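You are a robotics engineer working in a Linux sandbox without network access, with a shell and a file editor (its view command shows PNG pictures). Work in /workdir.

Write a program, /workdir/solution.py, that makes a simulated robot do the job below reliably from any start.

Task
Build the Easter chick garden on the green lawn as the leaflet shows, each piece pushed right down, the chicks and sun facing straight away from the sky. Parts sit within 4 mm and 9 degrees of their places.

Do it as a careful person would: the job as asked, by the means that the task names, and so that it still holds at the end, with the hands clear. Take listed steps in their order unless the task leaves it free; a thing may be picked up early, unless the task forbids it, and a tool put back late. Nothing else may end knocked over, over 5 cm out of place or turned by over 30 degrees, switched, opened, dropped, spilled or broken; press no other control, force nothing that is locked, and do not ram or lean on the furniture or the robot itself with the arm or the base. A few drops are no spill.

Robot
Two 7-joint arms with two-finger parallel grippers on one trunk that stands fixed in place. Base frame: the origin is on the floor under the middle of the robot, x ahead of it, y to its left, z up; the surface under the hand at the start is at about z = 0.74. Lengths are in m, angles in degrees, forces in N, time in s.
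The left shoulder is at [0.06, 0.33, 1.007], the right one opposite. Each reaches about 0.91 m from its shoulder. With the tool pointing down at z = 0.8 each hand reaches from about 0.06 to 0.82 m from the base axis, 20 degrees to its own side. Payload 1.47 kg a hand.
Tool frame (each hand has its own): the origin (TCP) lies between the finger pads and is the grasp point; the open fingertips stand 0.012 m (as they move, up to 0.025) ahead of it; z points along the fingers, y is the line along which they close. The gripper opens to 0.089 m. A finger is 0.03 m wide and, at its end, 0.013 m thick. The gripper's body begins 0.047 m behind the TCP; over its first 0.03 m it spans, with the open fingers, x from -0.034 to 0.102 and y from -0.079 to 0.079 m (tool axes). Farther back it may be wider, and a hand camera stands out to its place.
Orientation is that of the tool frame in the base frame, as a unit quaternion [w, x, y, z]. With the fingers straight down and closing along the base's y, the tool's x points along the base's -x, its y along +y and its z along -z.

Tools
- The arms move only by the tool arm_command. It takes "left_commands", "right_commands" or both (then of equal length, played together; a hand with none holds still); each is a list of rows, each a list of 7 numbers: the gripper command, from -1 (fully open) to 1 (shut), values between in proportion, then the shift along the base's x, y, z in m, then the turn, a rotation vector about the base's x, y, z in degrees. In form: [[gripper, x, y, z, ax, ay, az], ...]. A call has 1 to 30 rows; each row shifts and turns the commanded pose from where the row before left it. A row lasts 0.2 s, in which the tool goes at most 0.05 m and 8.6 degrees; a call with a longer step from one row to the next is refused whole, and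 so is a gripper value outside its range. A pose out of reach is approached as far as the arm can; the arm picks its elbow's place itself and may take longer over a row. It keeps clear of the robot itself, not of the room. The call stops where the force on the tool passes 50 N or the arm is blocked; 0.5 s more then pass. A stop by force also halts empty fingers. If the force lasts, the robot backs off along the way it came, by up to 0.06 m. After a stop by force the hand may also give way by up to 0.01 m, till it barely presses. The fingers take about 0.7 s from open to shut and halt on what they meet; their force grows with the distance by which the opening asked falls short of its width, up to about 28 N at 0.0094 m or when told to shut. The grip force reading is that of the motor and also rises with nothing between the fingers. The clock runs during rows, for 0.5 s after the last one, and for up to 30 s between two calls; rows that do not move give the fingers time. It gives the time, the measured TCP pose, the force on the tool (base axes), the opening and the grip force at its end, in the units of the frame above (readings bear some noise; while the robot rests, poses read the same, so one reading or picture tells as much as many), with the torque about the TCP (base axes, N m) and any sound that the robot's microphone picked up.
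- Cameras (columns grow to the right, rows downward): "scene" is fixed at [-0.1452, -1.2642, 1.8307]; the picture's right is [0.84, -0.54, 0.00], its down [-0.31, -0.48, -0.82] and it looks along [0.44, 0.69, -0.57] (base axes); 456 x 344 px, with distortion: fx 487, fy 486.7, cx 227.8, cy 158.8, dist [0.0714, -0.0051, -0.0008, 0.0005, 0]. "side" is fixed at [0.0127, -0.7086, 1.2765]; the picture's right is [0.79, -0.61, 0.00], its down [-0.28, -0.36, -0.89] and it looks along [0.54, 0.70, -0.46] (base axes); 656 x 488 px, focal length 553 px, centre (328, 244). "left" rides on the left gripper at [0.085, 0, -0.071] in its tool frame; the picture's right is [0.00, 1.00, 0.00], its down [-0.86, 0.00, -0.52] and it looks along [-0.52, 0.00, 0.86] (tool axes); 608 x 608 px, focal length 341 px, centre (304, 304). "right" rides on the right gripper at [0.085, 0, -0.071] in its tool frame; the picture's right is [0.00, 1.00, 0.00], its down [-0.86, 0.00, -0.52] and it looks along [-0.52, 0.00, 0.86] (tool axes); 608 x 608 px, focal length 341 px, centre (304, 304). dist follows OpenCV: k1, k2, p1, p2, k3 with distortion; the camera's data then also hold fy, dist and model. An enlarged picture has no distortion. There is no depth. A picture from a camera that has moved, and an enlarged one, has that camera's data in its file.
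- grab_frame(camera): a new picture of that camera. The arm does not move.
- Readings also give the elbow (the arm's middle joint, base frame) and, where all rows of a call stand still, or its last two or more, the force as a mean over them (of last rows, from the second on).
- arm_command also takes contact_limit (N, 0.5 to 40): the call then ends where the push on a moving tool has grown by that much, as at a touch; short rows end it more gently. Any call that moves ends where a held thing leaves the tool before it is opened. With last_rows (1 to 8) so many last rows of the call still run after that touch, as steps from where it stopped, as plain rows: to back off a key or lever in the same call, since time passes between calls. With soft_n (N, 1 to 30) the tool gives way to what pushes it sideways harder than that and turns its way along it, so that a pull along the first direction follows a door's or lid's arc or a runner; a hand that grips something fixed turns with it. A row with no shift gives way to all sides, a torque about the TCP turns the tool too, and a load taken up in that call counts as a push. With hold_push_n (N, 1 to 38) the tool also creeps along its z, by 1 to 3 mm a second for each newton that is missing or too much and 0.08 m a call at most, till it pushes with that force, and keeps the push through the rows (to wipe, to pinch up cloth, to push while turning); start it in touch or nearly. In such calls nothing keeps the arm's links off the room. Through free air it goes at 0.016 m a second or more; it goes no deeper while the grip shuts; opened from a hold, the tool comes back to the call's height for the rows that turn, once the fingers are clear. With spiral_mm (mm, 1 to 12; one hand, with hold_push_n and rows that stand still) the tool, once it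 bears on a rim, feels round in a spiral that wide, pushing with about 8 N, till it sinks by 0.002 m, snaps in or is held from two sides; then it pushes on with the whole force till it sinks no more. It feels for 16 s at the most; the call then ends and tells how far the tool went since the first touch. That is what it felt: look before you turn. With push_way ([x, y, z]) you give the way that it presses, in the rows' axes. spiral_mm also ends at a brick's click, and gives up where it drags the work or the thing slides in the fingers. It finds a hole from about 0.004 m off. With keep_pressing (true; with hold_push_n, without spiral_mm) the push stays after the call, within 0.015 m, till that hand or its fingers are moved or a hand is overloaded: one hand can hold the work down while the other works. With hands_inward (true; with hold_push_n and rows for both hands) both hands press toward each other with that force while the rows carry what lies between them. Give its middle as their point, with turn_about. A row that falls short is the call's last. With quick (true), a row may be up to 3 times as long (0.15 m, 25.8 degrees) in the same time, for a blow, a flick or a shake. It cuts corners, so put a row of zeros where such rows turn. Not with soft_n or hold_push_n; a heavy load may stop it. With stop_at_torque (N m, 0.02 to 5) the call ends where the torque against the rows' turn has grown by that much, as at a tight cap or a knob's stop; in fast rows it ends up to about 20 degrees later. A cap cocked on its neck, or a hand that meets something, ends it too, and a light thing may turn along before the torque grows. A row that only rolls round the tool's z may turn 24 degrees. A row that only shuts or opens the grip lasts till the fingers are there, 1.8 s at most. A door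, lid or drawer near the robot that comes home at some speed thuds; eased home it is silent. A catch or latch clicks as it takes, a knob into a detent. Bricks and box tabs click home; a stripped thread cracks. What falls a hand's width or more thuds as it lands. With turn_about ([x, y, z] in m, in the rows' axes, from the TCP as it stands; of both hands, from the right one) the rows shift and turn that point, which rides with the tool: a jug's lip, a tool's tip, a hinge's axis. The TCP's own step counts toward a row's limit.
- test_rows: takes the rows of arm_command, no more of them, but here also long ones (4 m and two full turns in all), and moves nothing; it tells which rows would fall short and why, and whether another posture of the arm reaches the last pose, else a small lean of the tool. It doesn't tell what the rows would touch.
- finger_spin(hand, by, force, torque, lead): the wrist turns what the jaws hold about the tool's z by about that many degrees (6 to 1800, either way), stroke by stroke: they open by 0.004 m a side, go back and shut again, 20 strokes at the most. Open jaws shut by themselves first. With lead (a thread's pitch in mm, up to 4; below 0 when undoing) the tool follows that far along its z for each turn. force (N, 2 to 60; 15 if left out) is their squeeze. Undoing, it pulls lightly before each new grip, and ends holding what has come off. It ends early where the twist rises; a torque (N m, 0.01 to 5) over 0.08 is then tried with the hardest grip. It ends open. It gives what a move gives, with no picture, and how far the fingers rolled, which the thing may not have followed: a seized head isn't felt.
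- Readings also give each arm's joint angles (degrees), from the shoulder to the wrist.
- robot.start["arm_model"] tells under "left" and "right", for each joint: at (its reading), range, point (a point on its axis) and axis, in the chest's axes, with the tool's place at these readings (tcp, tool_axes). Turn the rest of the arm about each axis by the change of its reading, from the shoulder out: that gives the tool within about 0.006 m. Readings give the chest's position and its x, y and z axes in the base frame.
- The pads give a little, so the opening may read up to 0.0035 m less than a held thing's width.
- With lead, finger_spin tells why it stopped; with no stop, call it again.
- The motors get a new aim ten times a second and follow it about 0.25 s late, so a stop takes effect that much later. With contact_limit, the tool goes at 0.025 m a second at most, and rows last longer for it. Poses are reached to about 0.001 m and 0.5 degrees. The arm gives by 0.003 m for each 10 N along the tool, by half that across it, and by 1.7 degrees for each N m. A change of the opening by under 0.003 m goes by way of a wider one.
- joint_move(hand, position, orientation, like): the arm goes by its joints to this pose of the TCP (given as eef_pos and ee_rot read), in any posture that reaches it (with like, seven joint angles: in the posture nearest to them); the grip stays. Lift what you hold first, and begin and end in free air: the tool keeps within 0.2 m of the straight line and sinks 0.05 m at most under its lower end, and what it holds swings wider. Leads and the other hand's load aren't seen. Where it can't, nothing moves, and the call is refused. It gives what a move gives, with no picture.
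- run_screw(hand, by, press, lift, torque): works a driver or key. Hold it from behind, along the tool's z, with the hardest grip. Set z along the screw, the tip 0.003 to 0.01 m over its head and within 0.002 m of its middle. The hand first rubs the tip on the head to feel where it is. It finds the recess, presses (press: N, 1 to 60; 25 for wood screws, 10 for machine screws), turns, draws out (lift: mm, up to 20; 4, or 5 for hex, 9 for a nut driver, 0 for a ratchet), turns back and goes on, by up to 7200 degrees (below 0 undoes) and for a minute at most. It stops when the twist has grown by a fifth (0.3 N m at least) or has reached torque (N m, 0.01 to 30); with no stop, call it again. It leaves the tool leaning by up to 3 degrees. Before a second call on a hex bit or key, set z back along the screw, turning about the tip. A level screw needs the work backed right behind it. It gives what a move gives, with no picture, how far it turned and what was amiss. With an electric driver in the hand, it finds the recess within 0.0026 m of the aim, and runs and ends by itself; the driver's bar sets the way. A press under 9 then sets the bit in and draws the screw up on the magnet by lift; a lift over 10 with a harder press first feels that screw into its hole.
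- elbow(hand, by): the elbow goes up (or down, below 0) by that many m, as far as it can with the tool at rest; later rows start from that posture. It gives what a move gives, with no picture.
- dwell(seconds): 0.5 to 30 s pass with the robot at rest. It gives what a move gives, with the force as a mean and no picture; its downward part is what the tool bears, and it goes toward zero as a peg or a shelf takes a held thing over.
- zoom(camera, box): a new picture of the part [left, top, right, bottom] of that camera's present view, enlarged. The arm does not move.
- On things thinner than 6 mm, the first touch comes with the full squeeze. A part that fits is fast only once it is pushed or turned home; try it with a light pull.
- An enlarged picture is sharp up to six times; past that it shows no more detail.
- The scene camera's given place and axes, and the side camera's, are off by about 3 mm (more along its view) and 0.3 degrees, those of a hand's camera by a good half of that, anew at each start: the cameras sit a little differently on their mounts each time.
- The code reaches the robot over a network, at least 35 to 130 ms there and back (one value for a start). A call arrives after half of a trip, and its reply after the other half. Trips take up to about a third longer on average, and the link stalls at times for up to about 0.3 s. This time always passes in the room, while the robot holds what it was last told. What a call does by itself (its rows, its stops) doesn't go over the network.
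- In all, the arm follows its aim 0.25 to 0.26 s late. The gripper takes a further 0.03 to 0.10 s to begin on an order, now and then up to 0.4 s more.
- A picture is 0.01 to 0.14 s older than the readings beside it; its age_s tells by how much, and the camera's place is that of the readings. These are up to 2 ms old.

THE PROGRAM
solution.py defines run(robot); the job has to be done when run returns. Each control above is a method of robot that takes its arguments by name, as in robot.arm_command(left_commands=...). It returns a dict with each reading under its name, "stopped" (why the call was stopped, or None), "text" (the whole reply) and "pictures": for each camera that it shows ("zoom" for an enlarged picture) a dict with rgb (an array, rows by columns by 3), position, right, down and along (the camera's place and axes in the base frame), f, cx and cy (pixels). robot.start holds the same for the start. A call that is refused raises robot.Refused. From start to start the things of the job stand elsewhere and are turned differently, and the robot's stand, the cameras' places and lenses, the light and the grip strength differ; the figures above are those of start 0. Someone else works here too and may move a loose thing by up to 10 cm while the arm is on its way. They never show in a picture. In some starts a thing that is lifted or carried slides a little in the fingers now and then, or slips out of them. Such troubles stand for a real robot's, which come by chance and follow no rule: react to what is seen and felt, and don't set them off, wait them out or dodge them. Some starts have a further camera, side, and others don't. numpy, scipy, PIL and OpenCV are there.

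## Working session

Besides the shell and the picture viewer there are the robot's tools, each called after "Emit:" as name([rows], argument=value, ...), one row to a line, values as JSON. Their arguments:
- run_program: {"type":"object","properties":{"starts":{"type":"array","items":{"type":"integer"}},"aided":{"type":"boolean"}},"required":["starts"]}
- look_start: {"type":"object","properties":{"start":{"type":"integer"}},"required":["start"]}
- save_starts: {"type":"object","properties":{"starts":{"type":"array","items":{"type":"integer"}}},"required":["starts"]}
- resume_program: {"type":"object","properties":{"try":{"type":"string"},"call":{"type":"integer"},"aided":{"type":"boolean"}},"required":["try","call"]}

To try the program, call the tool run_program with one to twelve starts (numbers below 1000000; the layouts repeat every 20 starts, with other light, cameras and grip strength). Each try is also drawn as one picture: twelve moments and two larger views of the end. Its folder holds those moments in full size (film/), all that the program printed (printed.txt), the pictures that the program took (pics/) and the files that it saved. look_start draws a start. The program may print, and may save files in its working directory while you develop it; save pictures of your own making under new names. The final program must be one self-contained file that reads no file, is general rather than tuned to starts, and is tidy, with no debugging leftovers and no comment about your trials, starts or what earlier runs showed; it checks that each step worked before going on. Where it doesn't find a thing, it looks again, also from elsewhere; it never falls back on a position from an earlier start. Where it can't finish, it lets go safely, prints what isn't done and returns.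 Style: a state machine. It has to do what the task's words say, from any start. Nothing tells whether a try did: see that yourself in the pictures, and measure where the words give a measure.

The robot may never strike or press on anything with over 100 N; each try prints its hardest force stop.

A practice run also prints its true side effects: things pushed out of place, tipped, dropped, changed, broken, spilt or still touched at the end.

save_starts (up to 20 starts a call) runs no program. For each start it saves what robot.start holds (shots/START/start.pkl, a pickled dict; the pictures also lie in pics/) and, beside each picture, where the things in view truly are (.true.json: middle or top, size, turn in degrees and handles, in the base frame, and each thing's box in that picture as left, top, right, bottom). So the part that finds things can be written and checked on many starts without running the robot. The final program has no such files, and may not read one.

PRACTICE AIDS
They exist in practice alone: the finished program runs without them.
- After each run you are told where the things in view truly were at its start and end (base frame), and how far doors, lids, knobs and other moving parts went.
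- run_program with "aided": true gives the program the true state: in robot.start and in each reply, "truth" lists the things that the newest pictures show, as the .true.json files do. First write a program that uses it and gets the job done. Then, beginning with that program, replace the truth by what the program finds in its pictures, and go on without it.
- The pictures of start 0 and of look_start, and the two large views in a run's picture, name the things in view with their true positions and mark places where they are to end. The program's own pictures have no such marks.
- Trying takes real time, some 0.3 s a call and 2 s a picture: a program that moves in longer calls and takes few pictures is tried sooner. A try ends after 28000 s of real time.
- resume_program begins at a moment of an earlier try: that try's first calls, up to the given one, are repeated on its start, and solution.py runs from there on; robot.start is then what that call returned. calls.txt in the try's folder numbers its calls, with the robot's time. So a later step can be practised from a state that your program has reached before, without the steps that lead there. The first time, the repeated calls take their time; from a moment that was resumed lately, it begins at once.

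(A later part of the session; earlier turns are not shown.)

```bash
cd /workdir; cat src/p1.py src/p2.py
```

```text
"""Builds the Easter chick garden.

Lengths are in mm, angles in degrees, and a pose is a 4 x 4 matrix in the base frame.
"""
import itertools
from collections import namedtuple
from contextlib import suppress
from dataclasses import dataclass
from functools import cached_property, lru_cache
from operator import itemgetter

import cv2
import numpy as np
from numpy.linalg import inv, norm
from scipy import ndimage
from scipy.optimize import least_squares
from scipy.spatial import ConvexHull, cKDTree
from scipy.spatial.transform import Rotation

first = itemgetter(0)


# ---------------------------------------------------------------- poses

def shift(x=0, y=0, z=0):
    pose = np.eye(4)
    pose[:3, 3] = x, y, z
    return pose


def spin(vector):
    pose = np.eye(4)
    pose[:3, :3] = Rotation.from_rotvec(vector, degrees=True).as_matrix()
    return pose


def turn(axis, angle):
    return spin(np.eye(3)['xyz'.index(axis)] * angle)


def twist(six):
    return shift(*six[:3]) @ spin(six[3:6])


def moved(pose, offsets):
    """The pose, shifted by each of the offsets."""
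    poses = np.repeat(pose[None], len(offsets), axis=0)
    poses[:, :3, 3] += offsets
    return poses


def rotvec(pose):
    return Rotation.from_matrix(pose[:3, :3]).as_rotvec(degrees=True)


def apply(pose, points):
    return np.asarray(points) @ pose[:3, :3].T + pose[:3, 3]


def unit(vectors):
    return vectors / norm(vectors, axis=-1, keepdims=True)


def wrap(angle, period=360):
    return (angle + period / 2) % period - period / 2


def yaw_of(pose):
    """The turn about z that is left when the lean is taken out."""
    return np.degrees(np.arctan2(pose[1, 0] - pose[0, 1], pose[0, 0] + pose[1, 1]))


def lean_of(pose):
    return np.degrees(np.arccos(np.clip(pose[2, 2], -1, 1)))


def is_near(pose, other, distance, angle):
    miss = inv(pose) @ other
    return norm(miss[:3, 3]) < distance and norm(rotvec(miss)) < angle


def swing(pose, point, start, end):
    """The pose, turned about one of its points so that its direction start comes to lie along end."""
    start = pose[:3, :3] @ start
    axis = np.cross(start, end)
    angle = np.degrees(np.arctan2(norm(axis), start @ end))
    pivot = shift(*apply(pose, point))
    return pivot @ spin(axis * angle / (norm(axis) + 1e-12)) @ inv(pivot) @ pose


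def upright(pose, point):
    return swing(pose, point, (0, 0, 1), (0, 0, 1))


def span(half, step):
    return np.arange(-int(half / step), int(half / step) + 1) * step


def grid(xs, ys, zs):
    return np.array(list(itertools.product(xs, ys, zs)), float)


def dome(count, lowest):
    """Directions spread evenly over the part of a sphere above z = lowest."""
    ups, angles = np.linspace(lowest, 1, count, endpoint=False), np.arange(count) * np.pi * (3 - 5 ** .5)
    return np.c_[np.sqrt(1 - ups ** 2) * np.cos(angles), np.sqrt(1 - ups ** 2) * np.sin(angles), ups]


# ---------------------------------------------------------------- the kit

PLAIN = ''   # the colour of parts that pictures are not asked about


class Solid:
    """A thing made of convex parts, each given as (colour, corners)."""

    def __init__(self, parts):
        hulls = [ConvexHull(corners) for _, corners in parts]
        faces = [np.unique(hull.equations.round(6), axis=0) for hull in hulls]
        self.colours = np.array([colour for colour, _ in parts])
        self.parts = [hull.points[hull.vertices] for hull in hulls]
        self.corners = np.vstack(self.parts)
        self.low, self.high = self.corners.min(0), self.corners.max(0)
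        self.middle, self.radius = (self.low + self.high) / 2, norm(self.high - self.low) / 2
        self.faces = np.vstack(faces)
        self.first_face = np.cumsum([0] + [len(f) for f in faces[:-1]])
        self.hulls = hulls

    def cast(self, pose, eye, rays):
        """How far each ray (row) goes till it meets each part (column)."""
        slope = rays @ pose[:3, :3] @ self.faces[:, :3].T
        reach = -(self.faces @ np.r_[apply(inv(pose), eye), 1]) / (slope + 1e-12)
        enter = np.maximum.reduceat(np.where(slope < 0, reach, 0), self.first_face, axis=1)
        leave = np.minimum.reduceat(np.where(slope >= 0, reach, np.inf), self.first_face, axis=1)
        return np.where(enter < leave, enter, np.inf)

    @cached_property
    def skin(self):
        """Points spread over the outer surface, as {colour: (points, normals)}."""
        dice, skin = np.random.default_rng(0), {}
        for colour in sorted(set(self.colours)):
            hulls = [hull for hull, c in zip(self.hulls, self.colours) if c == colour]
            facets = np.vstack([hull.points[hull.simplices] for hull in hulls])
            normals = np.vstack([hull.equations[:, :3] for hull in hulls])
            area = norm(np.cross(facets[:, 1] - facets[:, 0], facets[:, 2] - facets[:, 0]), axis=1)
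            drawn = dice.choice(len(area), 2000, p=area / area.sum())
            points = np.einsum('nk,nkd->nd', dice.dirichlet((1, 1, 1), 2000), facets[drawn])
            depth = (points + .01 * normals[drawn]) @ self.faces[:, :3].T + self.faces[:, 3]
            outer = np.maximum.reduceat(depth, self.first_face, axis=1).min(1) > 0
            skin[colour] = points[outer], normals[drawn][outer]
        return skin

    @cached_property
    def cloud(self):
        """The outer surface, thinned to a point every few mm."""
        points = np.vstack([self.corners] + [points for points, _ in self.skin.values()])
        return points[np.unique((points / 4).round(), axis=0, return_index=True)[1]]


def lathe(*profile, sides=20):
    angles = np.arange(sides) * 2 * np.pi / sides
    return np.array([(r * np.cos(a), r * np.sin(a), z) for z, r in profile for a in angles])


def ball(centre, radius, lowest=-90):
    angles = np.radians(np.linspace(lowest, 90, 9))
    return lathe(*zip(radius * np.sin(angles), radius * np.cos(angles))) + centre


def peg(depth, top=1):
    return lathe((-depth, 1.7), (2.5 - depth, 3), (top, 3), sides=12)


def plate(outline, faces):
    return np.array([(x, y, z) for x, z in outline for y in faces], float)


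def picket(x, half, top, taper, blunt, faces):
    return plate([(x + side * dx, z) for side in (-1, 1)
                  for dx, z in ((half, 1), (half, top - taper), (blunt, top))], faces)


def pair(colour, corners):
    return [(colour, np.array(corners) * (side, 1, 1)) for side in (-1, 1)]


# Where the fingers close, along what and on how much, and what it costs that the piece may not stay so.
Grip = namedtuple('Grip', 'point axis width risk', defaults=[0])
THIN = 10   # what is thinner lies flat against the pads


def across(height, width, angles=range(0, 180, 15)):
    """Grips across a piece's upright axis, turned by these angles from y."""
    return [Grip((0, 0, height), turn('z', angle)[:3, 1], width) for angle in angles]


def through(height, width):
    """Grips from all sides on a ball whose middle is at that height."""
    return [Grip((0, 0, height), axis, width) for axis in dome(80, 0)]


def on_faces(thickness, *spots):
    return [Grip((x, 0, z), (0, 1, 0), thickness) for x, z in spots]


@dataclass(eq=False)
class Kind:
    """A sort of piece. Its origin lies where it is seated; z is up and it faces along -y."""
    name: str
    solid: Solid
    grips: list             # for a piece that stands in a hole or slot
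    spare_grips: list       # for one that does not
    period: int = 0         # turn after which it looks the same; 0 if round
    flat: bool = False      # stands on a tab in a slot, not on a peg

    @property
    def depth(self):
        return -self.solid.low[2]

    @property
    def colour(self):
        return self.solid.colours[0]

    @property
    def core(self):
        """The middle of what has its main colour."""
        return self.solid.skin[self.colour][0].mean(0)

    def twin(self, pose, near):
        """Of the poses in which it looks as in the given one, that with the least turn from near."""
        angle = yaw_of(inv(pose) @ near)
        return pose @ turn('z', angle - wrap(angle, self.period) if self.period else angle)


def tulip(colour):
    blossom = lathe((28, 3), (31, 8.5), (37, 11.2), (46, 11.2), (54, 9.5))
    solid = Solid([(colour, blossom), ('stem', peg(16, 29))])
    return Kind(colour + ' tulip', solid, across(43.5, 22), across(42, 22) + across(10, 6))


RED, PURPLE, PINK = tulip('red'), tulip('purple'), tulip('pink')
NEST = Kind('nest', Solid([
    ('raffia', lathe((0, 16), (4, 22), (8, 25.5), (17, 25.5), (21, 23.5))),
    ('wood', peg(14))]), across(15, 50), across(13, 50) + across(-9, 6))
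EGG = Kind('egg', Solid([
    ('blue', lathe((0, 8), (4, 11.5), (9, 14), (15, 15), (22, 14.4), (28, 12.8), (33, 10.2),
                   (37, 6.8), (39.3, 3.5), (40.2, 0))),
    ('wood', peg(9.7))]), across(25, 30), across(18, 30) + across(10, 30))
SUN = Kind('sun', Solid([
    ('gold', apply(shift(z=100) @ turn('x', 90), lathe((-4, 19.5), (4, 19.5)))),
    *[('gold', apply(shift(z=100) @ turn('y', angle), plate([(-4, 18), (4, 18), (0, 28.5)], (-1, 1))))
      for angle in range(0, 360, 30)],
    ('green', lathe((0, 11), (3, 11), (7, 9), (10, 4))),
    ('wood', peg(14, 82))]), on_faces(8, (0, 102)), on_faces(8, (0, 102)) + across(45, 6), 180)
SKY = Kind('sky', Solid([
    ('blue', grid((-125, 125), (-2.5, 2.5), (-16, 124))),
    ('green', grid((-125, 125), (-2.55, -2.5), (-16, 11))),
    (PLAIN, grid((-125, 125), (-2.55, -2.5), (11, 21)))]), on_faces(5, (0, 108)),
    on_faces(5, (0, 108), (-70, 108), (70, 108), (-110, 54), (110, 54), (0, 0)), 360, True)
BODY = Kind('chick body', Solid([
    ('yellow', lathe((0, 12), (4, 16.3), (10, 19.5), (18, 20.7), (26, 19.8), (33, 17.2),
                     (39, 13), (44.3, 7.8))),
    *pair('yellow', [(x, y, z) for x in (21, 23)
                     for y, z in ((-9.5, 20), (-6, 27), (2, 29.5), (19, 20), (-2, 12.5), (-7, 14))]),
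    ('yellow', [(x, y, z) for x in (-2, 2) for y, z in ((16, 20), (16, 29), (30, 34.5), (30, 32))]),
    *pair('orange', [(x, y, z) for z in (0, 2) for x, y in ((6.5, -10), (11.3, -21), (18.7, -23))]),
    *pair('orange', [(x, y, z) for z in (0, 2) for x, y in ((6.5, -10), (11.3, -21), (6.5, -26.5))]),
    ('wood', peg(13.7))]), across(23.5, 46, [90]),
    across(20, 46, [90]) + through(20, 43) + across(-9, 6), 360)
HEAD = Kind('chick head', Solid([
    ('yellow', ball((0, 0, 13.3), 15.9, -57)),
    ('orange', [(-4.8, -14.5, 12.3), (4.8, -14.5, 12.3), (0, -14.5, 7.5), (0, -14.5, 17.1),
                (0, -25.5, 12.3)]),
    *pair(PLAIN, ball((7.4, -11, 20.3), 3.4)),
    ('wood', peg(13))]), across(16.5, 31, [75, 90, 105]), through(13.3, 31) + across(-9, 6), 360)
WICKET = Kind('wicket', Solid([
    *[('pink', picket(x, 5, top, 4, 2, (-1.5, 1.5))) for x, top in ((-18, 47), (-6, 55), (6, 55), (18, 47))],
    ('pink', grid((-23, 23), (-1.5, 1.5), (-16, 1)))]), on_faces(3, (0, 45)),
    on_faces(3, (0, 45), (-12, 20), (12, 20), (0, -5)) + across(2, 46, [90]), 180, True)
PANEL = Kind('fence panel', Solid([
    *[(colour, picket(x, 6, 55, 8, 0, faces)) for x in np.linspace(-49, 49, 6)
      for colour, faces in (('light', (-1.5, -1.4)), ('light', (1.4, 1.5)), ('dark', (-1.4, 1.4)))],
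    *[('light', grid((-49, 49), (-1.5, 1.5), rail)) for rail in ((11, 18), (31, 38))],
    (PLAIN, grid((-55, 55), (-1.5, 1.5), (-16, 1)))]), on_faces(3, (0, 43.5)),
    on_faces(3, (0, 43.5), (-39, 43.5), (39, 43.5), (-44, 24), (44, 24), (0, -5), (-44, -5), (44, -5))
    + [Grip((x, 0, 19.5), (0, 0, 1), 71, abs(x) / 3) for x in (-39.2, 0, 39.2)], 180, True)

# The leaflet, step by step: piece, its place in the lawn's frame (the sky is toward +y), its turn.
LEAFLET = [
    (NEST, (-4, 50, 0), 0), (EGG, (-4, 50, 13.5), 0), (SUN, (108, 68, 0), 0), (SKY, (0, 98, 0), 0),
    (RED, (-112, 60, 0), 0), (PURPLE, (-62, 62, 0), 0), (PINK, (55, 60, 0), 0),
    (PURPLE, (-112, -60, 0), 0), (RED, (112, -60, 0), 0),
    (BODY, (-72, -5, 0), 0), (BODY, (72, -5, 0), 0), (BODY, (0, -40, 0), 0),
    (HEAD, (-72, -5, 44.3), 0), (HEAD, (72, -5, 44.3), 0), (HEAD, (0, -40, 44.3), 0),
    (WICKET, (0, -98, 0), 0), (PANEL, (-88, -98, 0), 0), (PANEL, (88, -98, 0), 0),
    (PANEL, (-148, -5, 0), 90), (PANEL, (148, -5, 0), 90)]
HOLES = np.array([place for kind, place, _ in LEAFLET if not kind.flat and place[2] == 0], float)
LAWN_SIZE, TRAY_SIZE = np.array([320, 220]), np.array([217, 310])
LAWN_HEIGHT, TRAY_HEIGHT = 33, 20   # above the board that they lie on
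LAWN_LEVEL = 780                    # roughly, above the floor


# ---------------------------------------------------------------- the hands

def fingertip(gap):
    """How far the fingertips stand ahead of the tool's origin."""
    return np.interp(gap, (30, 50, 70, 89), (25, 23.5, 19.5, 12))


@lru_cache(maxsize=None)
def hand_boxes(gap):
    """The gripper and wrist as boxes in the tool frame, each (low corner, high corner)."""
    half, tip = gap / 2, fingertip(gap)
    fingers = [((-16, half, tip - 39), (16, half + 6.5, tip)),
               ((-8, half, tip - 39), (8, half + 13, tip - 6)),
               ((-14, half, -47), (14, half + 32, tip - 39)),
               ((-7, 50, -88), (7, 87, -42))]
    boxes = [np.sort(np.array(box) * (1, side, 1), axis=0) for box in fingers for side in (-1, 1)]
    return np.array(boxes + [((-26, -50, -150), (26, 50, -47)), ((-38, -50, -260), (38, 50, -75)),
                             ((-57, -30, -119), (-32, 30, -82)), ((30, -13, -99), (111, 13, -65)),
                             ((-110, -110, -300), (110, 110, -200))])


@lru_cache(maxsize=None)
def hand_corners(gap):
    return np.vstack([grid(*box.T) for box in hand_boxes(gap)])


@lru_cache(maxsize=None)
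def hand_solid(gap, boxes=9):
    """The first so many boxes of the gripper: two are the pads, nine may stand in a camera's way."""
    return Solid([(PLAIN, grid(*box.T)) for box in hand_boxes(gap)[:boxes]])
```

```bash
cd /workdir; sed -i 's/np.array(\[217, 310\])/np.array([214, 313])/' src/p2.py; cat src/p3.py src/p4.py
```

```text
# ---------------------------------------------------------------- seeing

# Hue, how far it may be off, and the least saturation.
HUES = {'red': (2, 12, .55), 'orange': (24, 12, .5), 'raffia': (24, 9, .4), 'wood': (34, 16, .17),
        'gold': (38, 13, .66), 'yellow': (52, 12, .45), 'green': (115, 30, .28), 'stem': (127, 12, .28),
        'blue': (214, 22, .28), 'purple': (274, 22, .28), 'pink': (338, 20, .22)}


def ramp(values, zero, one):
    return np.clip((values - zero) / (one - zero), 0, 1)


def colour_cast(rgb):
    """The tint of what should be grey in a picture of much of the room."""
    rgb = cv2.GaussianBlur(rgb.astype(np.float32), (0, 0), .6)
    grey = rgb[(rgb.min(2) > .7 * rgb.max(2)) & (rgb.max(2) > 75)]
    return np.median(grey / grey.mean(1, keepdims=True), axis=0) if len(grey) > 1000 else 1


class View:
    """A picture from a hand camera, with the pose that it was taken from."""

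    def __init__(self, picture, mount=np.eye(4), cast=1, screens=()):
        self.rgb, self.cast = picture['rgb'], cast
        self.nominal = shift(*np.array(picture['position']) * 1000)
        self.nominal[:3, :3] = np.array([picture['right'], picture['down'], picture['along']]).T
        self.pose = self.nominal @ mount
        self.focal = picture['f']
        self.centre = np.array([picture['cx'], picture['cy']]) - .5
        self.size = self.rgb.shape[0]
        self.screens = list(screens)
        self.maps, self.blank = {}, np.zeros((self.size, self.size), np.uint8)

    @property
    def eye(self):
        return self.pose[:3, 3]

    def hsv(self):
        rgb = cv2.GaussianBlur((self.rgb / self.cast / 255).astype(np.float32), (0, 0), .6)
        return cv2.split(cv2.cvtColor(rgb, cv2.COLOR_RGB2HSV))

    def likeness(self, colour):
        """For each pixel, from 0 to 1, how much it looks like that colour."""
        if colour not in self.maps:
            hue, saturation, value = self.hsv()
            if colour in HUES:
                middle, width, least = HUES[colour]
                like = (ramp(abs(wrap(hue - middle)), width + 4, width - 4) * ramp(value, .08, .14)
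                        * ramp(saturation, least - .1, least + .1))
            elif colour == 'grey':
                like = ramp(saturation, .35, .25)
            else:
                contrast = value / (cv2.GaussianBlur(value, (0, 0), self.focal / 80) + .01)
                like = (ramp(contrast, 1, .8) if colour == 'dark'
                        else ramp(contrast, 1, 1.15) * ramp(saturation, .4, .25))
            self.maps[colour] = like.astype(np.float32)
        return self.maps[colour]

    def blank_out(self, things):
        """Leaves what these (solid, pose) cover out of all later votes."""
        for solid, pose in things:
            for corners in solid.parts:
                pixels = self.project(apply(pose, corners)).clip(-1e4, 1e4).astype(np.int32)
                cv2.fillConvexPoly(self.blank, cv2.convexHull(pixels), 1)
        self.blank = cv2.dilate(self.blank, np.ones((5, 5)))

    def merit(self, colour, blur):
        """For each pixel, how far it speaks for or against a thing of that colour being there."""
        if (colour, blur) not in self.maps:
            merit = np.where(self.blank, 0, self.likeness(colour) - .25).astype(np.float32)
            merit = cv2.GaussianBlur(merit, (0, 0), blur * self.focal) if blur else merit
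            self.maps[colour, blur] = merit.astype(np.float16)
        return self.maps[colour, blur]

    def merit_at(self, colour, blur, points):
        """The merit where the points are shown, and 0 for those that are not."""
        return self.merit(colour, blur)[self.cells(*apply(inv(self.pose), points).T)] * self.shows(points)

    def project(self, points):
        local = (points - self.eye) @ self.pose[:3, :3]
        return self.centre + self.focal * local[..., :2] / np.maximum(local[..., 2:], 1)

    def cells(self, x, y, z):
        """The rows and columns at which points, given in the camera's frame, are shown."""
        scale = self.focal / np.maximum(z, 1)
        return tuple(np.clip(value * scale + float(centre + .5), 0, self.size - 1).astype(np.int32)
                     for value, centre in zip((y, x), self.centre[::-1]))

    def rays(self, pixels):
        return unit(np.c_[(pixels - self.centre) / self.focal, np.ones(len(pixels))] @ self.pose[:3, :3].T)

    def on_plane(self, pixels, plane):
        """Where the pixels' rays meet the plane z = 0 of a pose, as x and y of that pose."""
        eye, rays = apply(inv(plane), self.eye), self.rays(pixels) @ plane[:3, :3]
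        return (eye - rays * eye[2] / rays[:, 2:])[:, :2]

    def inside(self, pixels):
        return ((pixels > 2) & (pixels < self.size - 3)).all(-1)

    def shows(self, points):
        """Whether the points are in the picture, beside the open fingers and not too far off."""
        pixels = self.project(points)
        across, down = ((pixels - self.centre) / self.focal).T
        return (self.inside(pixels) & (down < np.where(abs(across) < .3, .7, .1))
                & (norm(points - self.eye, axis=-1) < 1.3 * self.focal))

    def read(self, colour, pixels):
        return ndimage.map_coordinates(self.likeness(colour), (pixels[..., 1], pixels[..., 0]), order=1)


def vote(solid, views, poses, floor=-np.inf):
    """For each pose of the solid: how far its surface above floor shows the right colours."""
    total, middles = np.zeros(len(poses)), poses[:, :3] @ np.r_[solid.middle, 1]
    for view in views:
        seen = view.shows(middles)
        local = (inv(view.pose)[:3] @ poses[seen]).astype(np.float32)
        toward_eye = np.einsum('nij,ni->nj', poses[seen, :3, :3], view.eye - middles[seen])
        toward_eye = (toward_eye * 300 ** 2 / norm(toward_eye, axis=1, keepdims=True) ** 3).astype(np.float32)
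        for colour in solid.skin.keys() - {PLAIN}:
            points, normals = solid.skin[colour]
            above = np.nonzero(points[:, 2] > floor)[0][:60]
            points = np.c_[points[above], np.ones(len(above))].astype(np.float32)
            cells = view.cells(*(local[:, k] @ points.T for k in range(3)))
            facing = np.maximum(toward_eye @ normals[above].T.astype(np.float32), 0)
            total[seen] += (facing * view.merit(colour, 0)[cells]).sum(1)
    return total


def best_vote(solid, views, attitudes, offsets, floor=-np.inf):
    """For each offset of the solid: the best vote over the attitudes, and which one got it."""
    votes = np.array([vote(solid, views, moved(attitude, offsets), floor) for attitude in attitudes])
    return votes.max(0), votes.argmax(0)


def outline(solid, pose, view, screens):
    """Points of the solid at which the view should show one of its colours ending.

    Gives the points (solid's frame), the outward directions in the picture and the colours.
    screens are the (solid, pose) of other things, which may hide it.
    """
    pixels_per_mm = view.focal / norm(pose[:3, 3] - view.eye)
    points, outward, colours = [], [], []
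    for colour, corners in zip(solid.colours, solid.parts):
        pixels = view.project(apply(pose, corners))
        hull = cv2.convexHull(pixels.astype(np.float32), returnPoints=False)[:, 0]
        hull = np.r_[hull, hull[0]]
        edges = np.diff(pixels[hull], axis=0)
        along = np.r_[0, np.cumsum(norm(edges, axis=1))]
        marks = np.arange(.5, count := int(np.clip(along[-1] / pixels_per_mm / 1.5, 6, 120))) * along[-1] / count
        points.append(np.stack([np.interp(marks, along, axis) for axis in corners[hull].T], 1))
        outward.append(unit(edges[np.searchsorted(along, marks) - 1]) @ [[0, -1], [1, 0]])
        colours += [colour] * count
    points, outward, colours = np.vstack(points), np.vstack(outward), np.array(colours)
    pixels = view.project(apply(pose, points))
    keep = view.inside(pixels) & (colours != PLAIN)
    screens = [(screen, place) for screen, place in screens
               if ((extent := view.project(apply(place, screen.corners))).min(0) < pixels.max(0) + 9).all()
               and (extent.max(0) > pixels.min(0) - 9).all()]
    for side in (-1, 1):
        rays = view.rays(pixels + side * .7 * pixels_per_mm * outward)
        reach = solid.cast(pose, view.eye, rays)
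        met = np.where(np.isfinite(reach.min(1)), solid.colours[reach.argmin(1)], 'nothing')
        keep &= (met == colours) if side < 0 else (met != colours) & (met != PLAIN)
        for screen, place in screens:
            keep &= screen.cast(place, view.eye, rays).min(1) > norm(apply(pose, points) - view.eye, axis=1)
    return points[keep], outward[keep], colours[keep]


SIDES = dome(300, -.998)


@lru_cache(maxsize=None)
def rims(solid):
    """The solid's outline as seen from each of the SIDES: points, outward directions, colour numbers."""
    view = View(dict(rgb=np.zeros((1200, 1200, 3)), position=(0, 0, -.3), right=(1, 0, 0), down=(0, 1, 0),
                     along=(0, 0, 1), f=900, cx=600, cy=600))
    table = []
    for side in SIDES:
        pose = swing(shift(*-solid.middle), solid.middle, side, (0, 0, -1))
        points, outward, colours = outline(solid, pose, view, [])
        if len(points) < 12:
            points, outward, colours = np.zeros((1, 3)), np.zeros((1, 2)), solid.colours
        some = np.linspace(0, len(points) - 1, 48).astype(int)
        table.append((points[some].astype(np.float32), (outward[some] @ pose[:2, :3]).astype(np.float32),
                      np.searchsorted(list(solid.skin), colours[some])))
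    return [np.array(column) for column in zip(*table)]


def rim_vote(solid, views, poses, blur):
    """For each pose of the solid: how far its colours end along its outline, in pictures blurred by that many mm."""
    total, middles = np.zeros(len(poses)), poses[:, :3] @ np.r_[solid.middle, 1]
    for view in views:
        seen = view.shows(middles)
        sides = cKDTree(SIDES).query(unit(np.einsum('nij,ni->nj', poses[seen, :3, :3], view.eye - middles[seen])))[1]
        points, outward, colours = (column[sides] for column in rims(solid))
        local = (inv(view.pose)[:3] @ poses[seen]).astype(np.float32)
        merits = np.array([view.merit(colour, blur / 300) for colour in solid.skin])
        for sign in (-1, 1):
            spots = local[..., :3] @ (points + sign * blur * outward).transpose(0, 2, 1) + local[..., 3:]
            total[seen] -= sign * merits[(colours, *view.cells(*spots.transpose(1, 0, 2)))].mean(1, dtype=float)
    return total


def climb(solid, views, poses, blurs):
    """Moves each pose by ever smaller random steps to a better vote; gives the poses, the best first."""
    dice, middle = np.random.default_rng(0), np.r_[solid.middle, 1]
    for blur in np.repeat(blurs, 3).tolist():
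        trials = np.repeat(poses, 50, axis=0)
        steps = dice.normal(size=(len(trials), 6)) * dice.random((len(trials), 1)) * blur
        steps[::50] = 0
        middles = trials[:, :3] @ middle + steps[:, :3]
        trials[:, :3, :3] = Rotation.from_rotvec(steps[:, 3:] * 3 / solid.radius).as_matrix() @ trials[:, :3, :3]
        trials[:, :3, 3] += middles - trials[:, :3] @ middle
        votes = rim_vote(solid, views, trials, blur).reshape(-1, 50)
        poses = trials[np.arange(0, len(trials), 50) + votes.argmax(1)]
    return poses[np.argsort(-votes.max(1))]


def find_edges(view, pixels, outward, colours, reach):
    """Along each outward line: the pixel where the colour ends, and how clearly it does."""
    steps = np.arange(-reach - 2, reach + 2, .5)
    lines = pixels[:, None] + steps[:, None] * outward[:, None]
    like = np.zeros(lines.shape[:2])
    for colour in set(colours):
        like[colours == colour] = view.read(colour, lines[colours == colour])
    drop = np.maximum(like[:, :-8] + like[:, 2:-6] - like[:, 6:-2] - like[:, 8:], 0) / 2
    steps = steps[4:-4]
    rating = drop * np.exp(-(steps / reach) ** 2 / 2)
    peak = steps[rating.argmax(1)]
    share = drop ** 2 * (abs(steps - peak[:, None]) <= 2) + 1e-9
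    return pixels + outward * (share @ steps / share.sum(1))[:, None], drop[np.arange(len(drop)), rating.argmax(1)]


def fit(solid, guess, views, screens, freedom):
    """Lays the solid's outline on the pictures.

    freedom tells how far each shift and turn of the guess may be off. Gives the pose and the share
    of the outline that the pictures bear out.
    """
    change, freedom = np.zeros(6), np.array(freedom, float)
    for reach in (5, 3, 2, 1.2, 1.2):
        pose, matches = guess @ twist(change), []
        for view in views:
            points, outward, colours = outline(solid, pose, view, screens + view.screens)
            if len(points):
                scale = view.focal / norm(pose[:3, 3] - view.eye)
                edges, clear = find_edges(view, view.project(apply(pose, points)), outward, colours,
                                          max(reach * scale, 2.5))
                matches.append((view, points, outward / scale, edges, clear))
        if sum(len(match[1]) for match in matches) < 12:
            return guess, 0
        clear = np.concatenate([match[4] for match in matches])

        def misses(x):
            return np.concatenate([((view.project(apply(guess @ twist(x), points)) - edges) * outward).sum(1)
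                                   for view, points, outward, edges, _ in matches])

        slopes = np.array([misses(change + 1e-3 * e) - misses(change) for e in np.eye(6)]).T / 1e-3
        for _ in range(6):
            miss = misses(change)
            weight = ramp(clear, .15, .6) / (1 + (miss / (.3 * reach)) ** 2)
            change = change - np.linalg.solve((slopes.T * weight) @ slopes + np.diag(freedom ** -2.),
                                              slopes.T @ (weight * miss) + change / freedom ** 2)
    return guess @ twist(change), np.sum((clear > .25) & (abs(misses(change)) < 1)) / (len(clear) + 20)


def holes_in(view):
    """The middles of the small round dark spots that green surrounds."""
    brightness = view.rgb[..., 1].astype(float)
    green = view.likeness('green') > .5
    if green.sum() < 1000:
        return np.zeros((0, 2))
    green &= brightness > .55 * np.median(brightness[green])
    spots = []
    for x, y, w, h, area in cv2.connectedComponentsWithStats((~green).astype(np.uint8))[2][1:]:
        if (area >= max(10, .55 * w * h) and max(w, h) <= min(2 * min(w, h), .05 * view.focal)
                and view.inside(np.array([(x - 1, y - 1), (x + w + 1, y + h + 1)])).all()):
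            patch = brightness[y - 3:y + h + 3, x - 3:x + w + 3]
            darkness = ramp(patch / np.median(np.r_[patch[0], patch[-1]]), .85, .4)
            if darkness.sum() > 8:
                spots.append(np.array(ndimage.center_of_mass(darkness))[::-1] + (x - 3, y - 3))
    return np.array(spots).reshape(-1, 2)


def match_lawn(view):
    """The lawn's rough pose from the pattern of its holes, or None."""
    spots = view.on_plane(holes_in(view), shift(z=LAWN_LEVEL)) @ (1, 1j)
    pattern = HOLES[:, :2] @ (1, 1j)
    best, lawn = 7.5, None
    for (a, b), (p, q) in itertools.product(itertools.combinations(spots, 2), itertools.permutations(pattern, 2)):
        factor = (b - a) / (q - p)
        if abs(abs(factor) - 1) < .15:
            rating = ramp(abs((a + factor * (pattern - p))[:, None] - spots).min(1), 5, 2).sum()
            if rating > best:
                middle = np.array([(a - factor * p).real, (a - factor * p).imag, LAWN_LEVEL])
                best = rating
                lawn = shift(*view.eye + (middle - view.eye) / abs(factor)) @ turn('z', np.angle(factor, deg=True))
    return lawn


def calibrate(views, lawn):
    """From one hand's views of the holes: the lawn's pose, the camera's true mount and the misfit."""
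    sightings = []
    for view in views:
        pixels = holes_in(view)
        gaps = norm(view.on_plane(pixels, lawn)[:, None] - HOLES[:, :2], axis=2)
        near = gaps.min(1) < 12
        sightings.append((view, pixels[near], HOLES[gaps.argmin(1)[near], :2]))

    def misses(x):
        for view in views:
            view.pose = view.nominal @ twist(x[6:])
        return np.concatenate([(view.on_plane(pixels, lawn @ twist(x)) - holes).ravel()
                               for view, pixels, holes in sightings] + [.02 * x[6:]])

    x = least_squares(misses, np.zeros(12), loss='soft_l1', f_scale=.1).x
    enough = sum(len(pixels) >= 4 for _, pixels, _ in sightings) >= 3
    return lawn @ twist(x), twist(x[6:]), np.median(abs(misses(x))) if enough else np.inf


# ---------------------------------------------------------------- finding pieces

def slab(colour, size, height):
    return Solid([(colour, grid((-.5, .5), (-.5, .5), (-1, 0)) * (*size, height))])


TABLE = np.arange(260, 830, 4.), np.arange(-560, 560, 4.)   # where the arms can get at things
GROUND, TRAY = slab(PLAIN, (800, 800), 40), slab('grey', TRAY_SIZE, TRAY_HEIGHT)
LAWN, TURF = slab(PLAIN, LAWN_SIZE, LAWN_HEIGHT), slab('green', LAWN_SIZE, 20)
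LEVEL = 5, 5, .05, .02, .02, 2                              # how far a slab may be off a guess
SEEN, SURE = .2, .3                                         # shares of an outline that pictures bear out


@dataclass(eq=False)
class Piece:
    kind: Kind
    pose: np.ndarray
    support: float = 0          # below SEEN, it has to be looked for
    home: np.ndarray = None     # where it stood on its tray
    stray: bool = False         # whether it is out of any hole or slot

    @property
    def points(self):
        return apply(self.pose, self.kind.solid.cloud)

    @property
    def middle(self):
        return apply(self.pose, self.kind.solid.middle)

    @property
    def standing(self):
        return not self.stray and lean_of(self.pose) < 15

    def sits_at(self, seat):
        return seat is not None and (abs((inv(seat) @ self.pose)[:3, 3]) < (20 if self.kind.flat else 5, 5, 12)).all()

    def overlaps(self, other):
        return cKDTree(self.points).query(other.points)[0].min() < 3


def match(kind, guess, views, others, freedom):
    """The piece as the views show it near the guess, where the others may hide parts of it."""
    screens = [(other.kind.solid, other.pose) for other in others if other.support >= SEEN]
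    if lean_of(guess) < 15:
        screens.append((GROUND, guess))
    freedom = *freedom[:5], freedom[5] if kind.period else .1
    return Piece(kind, *fit(kind.solid, guess, views, screens, freedom))


def yaws(kind, half=180):
    """Turns about z, fine enough for a vote."""
    if not kind.period:
        return [np.eye(4)]
    step = np.clip(200 / kind.solid.high[0], 2, 10)
    return [turn('z', angle) for angle in span(min(half, kind.period / 2), step)]


def locate(kind, guess, views, others):
    """The piece that stands about where it was guessed."""
    views = [view for view in views if view.shows(apply(guess, kind.core))]
    attitudes = [guess @ yaw for yaw in yaws(kind, 10 if kind.flat else 180)]
    offsets = grid(span(max(6, .4 * kind.solid.high[0]), 1.5), span(6, 1.5), [0]) @ guess[:3, :3].T
    votes, which = best_vote(kind.solid, views, attitudes, offsets, floor=0)
    guess = shift(*offsets[votes.argmax()]) @ attitudes[which[votes.argmax()]]
    return match(kind, guess, views, others, (5, 5, 2, 1, 1, 10))


def show_colour(colour, points, views, blot):
    """Whether at least two of the views, and most that see them, show the colour near the points."""
    shown, seen = np.zeros(len(points)), np.zeros(len(points))
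    for view in views:
        inside = view.shows(points)
        near = cv2.dilate(view.likeness(colour), np.ones((int(view.focal * blot) + 1,) * 2))
        shown[inside] += near[tuple(view.project(points[inside]).astype(int).T[::-1])] > .5
        seen += inside
    return (shown >= 2) & (shown >= .6 * seen)


def search(kind, views, level, others, count):
    """Up to count pieces of a kind that stand at that level, besides the others."""
    cells = grid(*TABLE, [level])
    likely = show_colour(kind.colour, cells + kind.grips[0].point, views, .017)
    attitudes = yaws(kind)
    votes, which = np.zeros(len(cells)), np.zeros(len(cells), int)
    votes[likely], which[likely] = best_vote(kind.solid, views, attitudes, cells[likely], floor=0)
    peaks = votes - .7 * ndimage.gaussian_filter(votes.clip(0).reshape(len(TABLE[0]), -1), 4).ravel()
    cells, which, peaks = cells[votes > 2], which[votes > 2], peaks[votes > 2]
    found = []
    for _ in range(count):
        left, candidates = peaks.copy(), []
        for other in others + found:
            left[cKDTree(other.points[:, :2]).query(cells[:, :2])[0] < 8] = 0
        while len(candidates) < 5 and left.max(initial=0) > 0:
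            best = left.argmax()
            left[norm(cells - cells[best], axis=1) < 15] = 0
            candidates.append(locate(kind, shift(*cells[best]) @ attitudes[which[best]], views, others + found))
        candidates = [piece for piece in candidates
                      if piece.support > SURE and not any(piece.overlaps(other) for other in others + found)]
        if not candidates:
            break
        found.append(max(candidates, key=lambda piece: piece.support))
        found[-1].home = found[-1].pose
    for view in views:
        view.maps.clear()
    return found


def seek(piece, reach, views, others, relief):
    """The best match for a piece within reach of where it was last known, in whatever attitude."""
    kind = piece.kind
    cells = grid(piece.middle[0] + span(reach, 5), piece.middle[1] + span(reach, 5), np.arange(2, 110, 6))
    cells[:, 2] += relief.under(cells)
    for view in views:
        view.blank_out([(other.kind.solid, other.pose) for other in others if other.support >= SEEN] + view.screens)
        view.screens += relief.slabs
    found = [match(kind, pose, views, others, (5, 5, 5, 10, 10, 10))
             for pose in (piece.pose, *likely_poses(kind, cells, views))]
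    log('      seek', kind.name, [(*p.middle.round().astype(int).tolist(), round(lean_of(p.pose)), round(float(p.support), 2)) for p in found])
    return max(found, key=lambda piece: piece.support * relief.bears(piece))


def likely_poses(kind, cells, views):
    """The few poses that suit the views best, of all that have the piece's core near one of the cells."""
    solid = kind.solid
    chance = sum((view.merit_at(kind.colour, .015, cells) for view in views), np.zeros(len(cells))).clip(1e-6) ** 3
    poses = moved(np.eye(4), np.random.default_rng(0).choice(cells, 40000, p=chance / chance.sum()))
    poses[:, :3, :3] = Rotation.random(len(poses), random_state=0).as_matrix()
    poses = poses @ shift(*-kind.core)
    votes = np.concatenate([rim_vote(solid, views, some, 5) for some in np.split(poses, 8)])
    poses = distinct(kind, poses[np.argsort(-votes)], 100, 15)
    poses = distinct(kind, climb(solid, views, poses, (5, 3)), 25, 8)
    upended = poses[:10] @ shift(*kind.core) @ turn('x', 180) @ shift(*-kind.core)
    poses = distinct(kind, climb(solid, views, np.r_[poses, upended], (3, 1.5, 1.5)), 35, 6)
    return np.r_[poses[:3], poses[poses[:, :3, 2] @ poses[0, :3, 2] < 0][:2]]


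def distinct(kind, poses, count, apart):
    """The first poses that differ from each other."""
    high = kind.solid.high * (1, 0, 1) if kind.period else kind.solid.high * (0, 0, 1)
    marks = poses[:, :3] @ np.c_[[high, kind.solid.low * (0, 1 if kind.period else 0, 1)], [1, 1]].T
    left, chosen = np.ones(len(poses), bool), []
    while len(chosen) < count and left.any():
        chosen.append(left.argmax())
        left &= norm(marks - marks[chosen[-1]], axis=1).max(1) > apart
    return poses[chosen]


def likely_slab(solid, guess, views):
    """The level pose near the guess that suits the views best."""
    offsets = grid(span(100, 5), span(100, 5), [0])
    poses = np.vstack([moved(guess @ turn('z', angle), offsets) for angle in span(12, 2)])
    return poses[rim_vote(solid, views, poses, 4).argmax()]


def relocate(lawn, views, pieces):
    """The pose of a lawn that may have slid on the table with its pieces, and the support for it."""
    guess = likely_slab(TURF, lawn, views)
    screens = [(piece.kind.solid, guess @ inv(lawn) @ piece.pose) for piece in pieces if piece.support >= SEEN]
    return fit(TURF, guess, views, screens, LEVEL)


class Relief:
    """The board, with the lawn and the trays on which the pieces stand at either side of it."""

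    def __init__(self, lawn, views, pieces):
        self.board, self.slabs = lawn[2, 3] - LAWN_HEIGHT, [(LAWN, lawn)]
        screens = self.slabs + [(piece.kind.solid, piece.pose) for piece in pieces]
        spots = apply(inv(lawn), [piece.middle for piece in pieces])[:, :2]
        for own in (spots[spots[:, 0] < 0], spots[spots[:, 0] > 0]):
            if len(own):
                guess = likely_slab(TRAY, lawn @ shift(*own.mean(0), TRAY_HEIGHT - LAWN_HEIGHT), views)
                self.slabs.append((TRAY, fit(TRAY, guess, views, screens, LEVEL)[0]))

    def under(self, points, margin=0):
        """The height of the surface under the points, with each slab taken to be wider by the margin."""
        heights = self.board
        for solid, pose in self.slabs:
            over = (abs((points - pose[:3, 3]) @ pose[:3, :2]) < solid.high[:2] + margin).all(-1)
            heights = np.maximum(heights, over * pose[2, 3])
        return heights

    def bears(self, piece):
        """Whether a piece is above the surface, but for its peg or tab."""
        points = piece.points[piece.kind.solid.cloud[:, 2] > 0]
        return (self.under(points, -4) - points[:, 2]).max() < 12

    def follow(self, change):
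        self.slabs = [(solid, change @ pose) for solid, pose in self.slabs]

    def open_spot(self, obstacles, toward):
        """A place on a tray or the lawn with much room around it, not far from toward."""
        cells = grid(*TABLE, [self.board])
        cells[:, 2] = self.under(cells, -4)
        free = (cells[:, 2] > self.board) & (cKDTree(obstacles[:, :2]).query(cells[:, :2])[0] > 5)
        room = 4 * ndimage.distance_transform_edt(free.reshape(len(TABLE[0]), -1)).ravel()
        return cells[np.argmax(room - norm(cells[:, :2] - toward[:2], axis=1) / 10)]
```

```bash
cd /workdir; cat src/p5.py
```

```text
# ---------------------------------------------------------------- the arms

DOWN = turn('y', 180)
SHOULDER = np.array([60, 330, 1007])
EASY_REACH, REACH = 635, 642             # from the shoulder to the wrist, with the elbow still bent
STATION = 520                            # how far ahead the hands meet and show each other things
STANDOFF = 45                            # how far the empty hand comes and goes along its fingers
OPEN_TO_LEAVE = 12                       # added to the piece's width
STILL = np.zeros(6)


class Hold(namedtuple('Hold', 'kind grip pose')):
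    """A held piece, with its pose in the tool frame."""

    @property
    def by_edges(self):
        return self.kind.flat and self.grip.width > THIN


class Setback(Exception):
    """A step did not go as it should."""


def tool_pose(place, heading, pitch=0):
    """Fingers down, then swung by pitch toward the heading; the camera is on the far side from it."""
    return shift(*place) @ turn('z', heading) @ turn('y', -pitch) @ DOWN


class Link:
    """The robot, and its latest readings."""

    def __init__(self, robot):
        self.robot, self.readings = robot, robot.start


class Arm:
    def __init__(self, link, name):
        self.link, self.name = link, name
        self.side = 1 if name == 'left' else -1
        self.shoulder = SHOULDER * (1, self.side, 1)
        self.command = -1.
        self.posture = list(self.reading('joint angles'))
        self.camera = View(link.readings['pictures'][name])
        self.cast = colour_cast(self.camera.rgb)
        self.lens = inv(self.pose) @ self.camera.nominal
        self.mount = np.eye(4)                                # how the camera really sits
        self.lawn = shift(z=LAWN_LEVEL + 5)   # the lawn's pose as this arm measures it
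        self.hold = None

    # ---- readings and reach

    def reading(self, key):
        return self.link.readings[f'{self.name}_{key}']

    @property
    def pose(self):
        w, x, y, z = self.reading('ee_rot')
        pose = shift(*np.array(self.reading('eef_pos')) * 1000)
        pose[:3, :3] = Rotation.from_quat((x, y, z, w)).as_matrix()
        return pose

    @property
    def gap(self):
        return self.reading('finger_gap') * 1000

    @property
    def shape(self):
        return hand_solid(round(self.gap)), self.pose

    @property
    def ceiling(self):
        """The height above which nothing is in the way."""
        return self.lawn[2, 3] + SUN.solid.high[2] + 16

    @property
    def rest(self):
        return tool_pose((400, 380 * self.side, self.ceiling + 110), 60 * self.side)

    @property
    def heading(self):
        """The tool's heading, counted in the turn that the wrist is in."""
        rough = self.bearing(self.pose) + self.side * (self.reading('joint angles')[6] + 185)
        return rough + wrap(yaw_of(self.pose @ DOWN) - rough)

    def bearing(self, pose):
        x, y, _ = pose[:3, 3] - self.shoulder
        return np.degrees(np.arctan2(y, x))

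    def winding(self, pose):
        """How far the wrist is wound at a pose, from 0 to 360 between its stops."""
        return self.side * (yaw_of(pose @ DOWN) - self.bearing(pose)) % 360

    def unwound(self, pose, near):
        """The pose's heading, counted in a turn that the wrist can reach."""
        windings = self.winding(pose) + np.array([-360, 0, 360])
        headings = self.bearing(pose) + self.side * windings[(windings >= -25) & (windings <= 365)]
        return min(headings, key=lambda heading: abs(heading - near))

    def stretch(self, pose):
        to_shoulder = apply(inv(pose), self.shoulder) + (0, 0, 247)
        return np.hypot(to_shoulder[2], norm(to_shoulder[:2]) - 76)

    def strain(self, pose):
        """0 for an easy pose, rising toward the end of the reach and the wrist's stops."""
        stretch, lean = self.stretch(pose), lean_of(pose @ DOWN)
        near_stop = ramp(abs(wrap(self.winding(pose) + 5)), 25 + lean, 5) * (3 + lean / 5)
        return np.inf if stretch > EASY_REACH else 10 * ramp(stretch, EASY_REACH - 45, EASY_REACH) + near_stop

    def within_reach(self, pose):
        """The pose, drawn in on the level if it is too far out."""
        while (excess := self.stretch(pose) - REACH) > .5:
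            pose = shift(*excess * unit(self.shoulder[:2] - apply(pose, (0, 0, -247))[:2])) @ pose
        return pose

    def raised(self, pose, hold=None):
        """The pose, lifted if need be till the hand and what it holds are above the ceiling."""
        hold = hold or self.hold
        corners = np.vstack([hand_corners(30)] + ([apply(hold.pose, hold.kind.solid.corners)] if hold else []))
        return self.within_reach(shift(z=max(0, self.ceiling - apply(pose, corners)[:, 2].min())) @ pose)

    # ---- moving

    def send(self, rows, **limits):
        """Plays the rows; tells whether they ended at a touch."""
        rows = [[self.command, *map(float, np.r_[row[:3] / 1000, row[3:]])] for row in np.array(rows, float)]
        for start in range(0, len(rows), 30):
            self.link.readings = self.link.robot.arm_command(
                **{self.name + '_commands': rows[start:start + 30]}, **limits)
            stopped = self.link.readings['stopped']
            if self.hold and not self.grips(self.hold):
                raise Setback('the piece has left the fingers')
            if stopped and 'changed' in stopped and limits:
                return True
            if stopped:
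                raise Setback(f'the {self.name} arm stopped: {stopped}')
        return False

    def rows(self, poses, step, pause):
        """Rows that lead through the poses, turning the way that the wrist allows."""
        start, heading, rows = self.pose, self.heading, []
        for end in poses:
            new_heading = self.unwound(end, heading)
            lean, new_lean = (rotvec(p @ DOWN @ turn('z', -h)) for h, p in ((heading, start), (new_heading, end)))
            way, angle = end[:3, 3] - start[:3, 3], abs(new_heading - heading) + norm(new_lean - lean)
            count = int(np.ceil(max(norm(way) / step, angle / min(8, step / 2), 1e-3)))
            path = [start] + [
                self.within_reach(shift(*start[:3, 3] + share * way) @ spin(lean + share * (new_lean - lean))
                                  @ turn('z', heading + share * (new_heading - heading)) @ DOWN)
                for share in np.linspace(0, 1, count + 1)[1:]]
            for a, b in zip(path, path[1:]):
                row = np.r_[b[:3, 3] - a[:3, 3], rotvec(b @ inv(a))]
                parts = int(norm(row[:3]) / 49) + 1
                rows += [row / parts] * parts
            rows += [STILL] * (pause if count > 1 else 0)
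            start, heading = path[-1], new_heading
        return rows

    def is_at(self, pose):
        return is_near(self.pose, pose, 8, 4)

    def move(self, *poses, step=45, still=1, exact=True):
        """Through free air, by way of the poses."""
        for way in (poses, poses[-1:]):
            self.send(self.rows(way, step, 1) + [STILL] * still)
            if self.is_at(poses[-1]):
                return
            log('short', self.name, poses[-1][:3, 3], (inv(poses[-1]) @ self.pose)[:3, 3], rotvec(inv(poses[-1]) @ self.pose), self.reading('joint angles'))
        if exact:
            raise Setback(f'the {self.name} arm fell short')

    def travel(self, goal, **how):
        """Up, across above everything, and down to the goal."""
        if abs(self.reading('joint angles')[0]) > (160 if self.hold else 120):
            self.untwist()
        self.move(self.raised(self.pose), self.raised(goal), goal, **how)

    def untwist(self):
        """Goes by the joints to the resting place, back in the posture that the arm started in."""
        self.move(shift(z=70) @ self.raised(self.pose), exact=False)
        pose = shift(z=60) @ self.raised(self.rest)
        log('untwist', self.name, self.reading('joint angles'))
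        with suppress(self.link.robot.Refused):
            self.link.readings = self.link.robot.joint_move(
                hand=self.name, position=(pose[:3, 3] / 1000).tolist(), like=self.posture,
                orientation=np.roll(Rotation.from_matrix(pose[:3, :3]).as_quat(), 1).tolist())
        log('untwisted', self.reading('joint angles'), self.link.readings['stopped'])

    def feel(self, *poses, step, limit):
        """Slowly by way of the poses; tells whether it stopped at a touch."""
        return self.send(self.rows(poses, step, 0), contact_limit=limit)

    def settle(self, pose, point, tolerance):
        """Works a point (tool frame) closer to where the pose has it, within a tolerance for each axis."""
        for _ in range(4):
            miss = apply(pose, point) - apply(self.pose, point)
            askew = rotvec(pose @ inv(self.pose))
            if (abs(miss @ pose[:3, :3]) < tolerance).all() and norm(askew) < .8:
                break
            if norm(askew) >= .8:
                self.send([np.r_[pose[:3, 3] - self.pose[:3, 3], askew], STILL])
            else:
                self.send([np.r_[.8 * miss, 0, 0, 0], STILL])

    def park(self):
        self.set_opening(89)
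        if not self.is_at(self.rest):
            self.travel(self.rest)

    def take_post(self):
        """Goes where the camera looks level across the table, at the other hand's work."""
        self.set_opening(89)
        pose = self.viewpoint(np.array([STATION, 0, self.ceiling + 15]), 270 * self.side, 0, 420)
        if not self.is_at(pose):
            self.travel(pose)

    # ---- gripping

    def set_opening(self, width):
        self.command = float(np.clip(1 - width / 44.5, -1, 1))

    def work_fingers(self, width, rows=1):
        """Opens or shuts with the arm at rest. That a piece leaves a hand meanwhile is no setback."""
        self.set_opening(width)
        try:
            self.send([STILL] * rows)
        except Setback as setback:
            if 'left the tool' not in str(setback):
                raise

    def grips(self, hold):
        return self.gap > min(.5 * hold.grip.width, 4)

    def skim(self, width):
        """Finds the ground, and shuts to about a width with the fingertips, which advance, just on it."""
        slope = -self.pose[2, 2]
        advance = slope * (fingertip(width) - fingertip(self.gap))
        touched = self.feel(shift(z=-advance - 7) @ self.pose, step=.8, limit=3)
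        self.send([np.r_[0, 0, advance - .5, 0, 0, 0], STILL])
        self.work_fingers(width - 10)
        log('  ground', touched, advance, self.gap, self.reading('ft_force'))
        if self.gap < width - 7:
            self.send([np.r_[0, 0, slope * (fingertip(0) - fingertip(width)), 0, 0, 0], STILL])

    def take(self, hold):
        """Shuts the fingers on a piece whose pose in the tool frame the hold gives."""
        self.work_fingers(0)
        self.work_fingers(0)
        log('gap', self.gap, 'force', self.reading('ft_force'))
        if hold.by_edges and self.gap < THIN:   # it has stood up between the pads
            hold = hold._replace(grip=hold.kind.grips[0]._replace(point=hold.grip.point))
        if not self.grips(hold) or self.gap > hold.grip.width + (2 if hold.grip.width < THIN and hold.kind.flat else 8):
            raise Setback('the fingers did not close on the piece as they should')
        pose, (point, axis, width, _) = hold.pose, hold.grip
        if self.gap < width - 6:   # it has squirmed
            hold = hold._replace(grip=hold.grip._replace(width=round(self.gap + 1)))
        if width < THIN:
            pose = swing(pose, point, axis, (0, np.sign(pose[1, :3] @ axis), 0))
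        self.hold = hold._replace(pose=shift(y=-apply(pose, point)[1]) @ pose)

    def let_go(self):
        """Opens by degrees, so that the piece comes to rest between the pads, and backs away."""
        width, self.hold = self.gap, None
        for extra in (2, OPEN_TO_LEAVE):
            self.work_fingers(width + extra, 3)
        self.move(self.pose @ shift(z=-STANDOFF), step=10, still=0, exact=False)

    # ---- looking

    def viewpoint(self, target, heading, elevation, distance):
        """The pose from which the camera looks past the fingers at the target."""
        pose = tool_pose((0, 0, 0), heading, 70 - elevation)
        ahead = self.lens[:3, 3] + distance * turn('y', -20)[:3, 2]
        return shift(*target - apply(pose, ahead)) @ pose

    def look(self, target=None, radius=None):
        """A picture; with a radius, an enlarged one of that much around the target."""
        if radius is None:
            picture = self.link.robot.grab_frame(camera=self.name)['pictures'][self.name]
        else:
            camera = self.camera
            camera.pose = self.pose @ self.lens @ self.mount
            half = int(np.clip(radius * camera.focal / norm(target - camera.eye), 51, camera.size // 2))
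            x, y = np.clip(camera.project(target), half, camera.size - half).astype(int).tolist()
            picture = self.link.robot.zoom(
                camera=self.name, box=[x - half, y - half, x + half, y + half])['pictures']['zoom']
        return View(picture, self.mount, self.cast, [self.shape])

    def look_from(self, target, angles, distance, radius=None):
        """Pictures of the target from each (heading toward the arm's own side, elevation) within reach."""
        views = []
        self.set_opening(89)
        for heading, elevation in angles:
            pose = self.raised(self.viewpoint(target, heading * self.side, elevation, distance))
            if self.strain(pose) == np.inf:
                pose = self.raised(self.viewpoint(target, heading * self.side, 85, distance))
            if self.strain(pose) < np.inf:
                self.travel(pose, still=3, exact=False)
                views.append(self.look(target, radius))
        return views

    def look_round(self, target, radius):
        return self.look_from(target, ((15, 55), (100, 55), (190, 70), (280, 55)), 270, radius)

    def look_at_lawn(self, middle):
        return self.look_from(middle, ((10, 40), (180, 70), (270, 55)), 310)

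    def look_over(self, middle):
        """Pictures of the lawn, whose middle is given, and of the tray on the arm's side."""
        views = self.look_at_lawn(middle)
        views += self.look_from(middle + (35, 335 * self.side, 10), ((180, 70), (90, 55), (20, 65)), 330)
        self.park()
        return views
```

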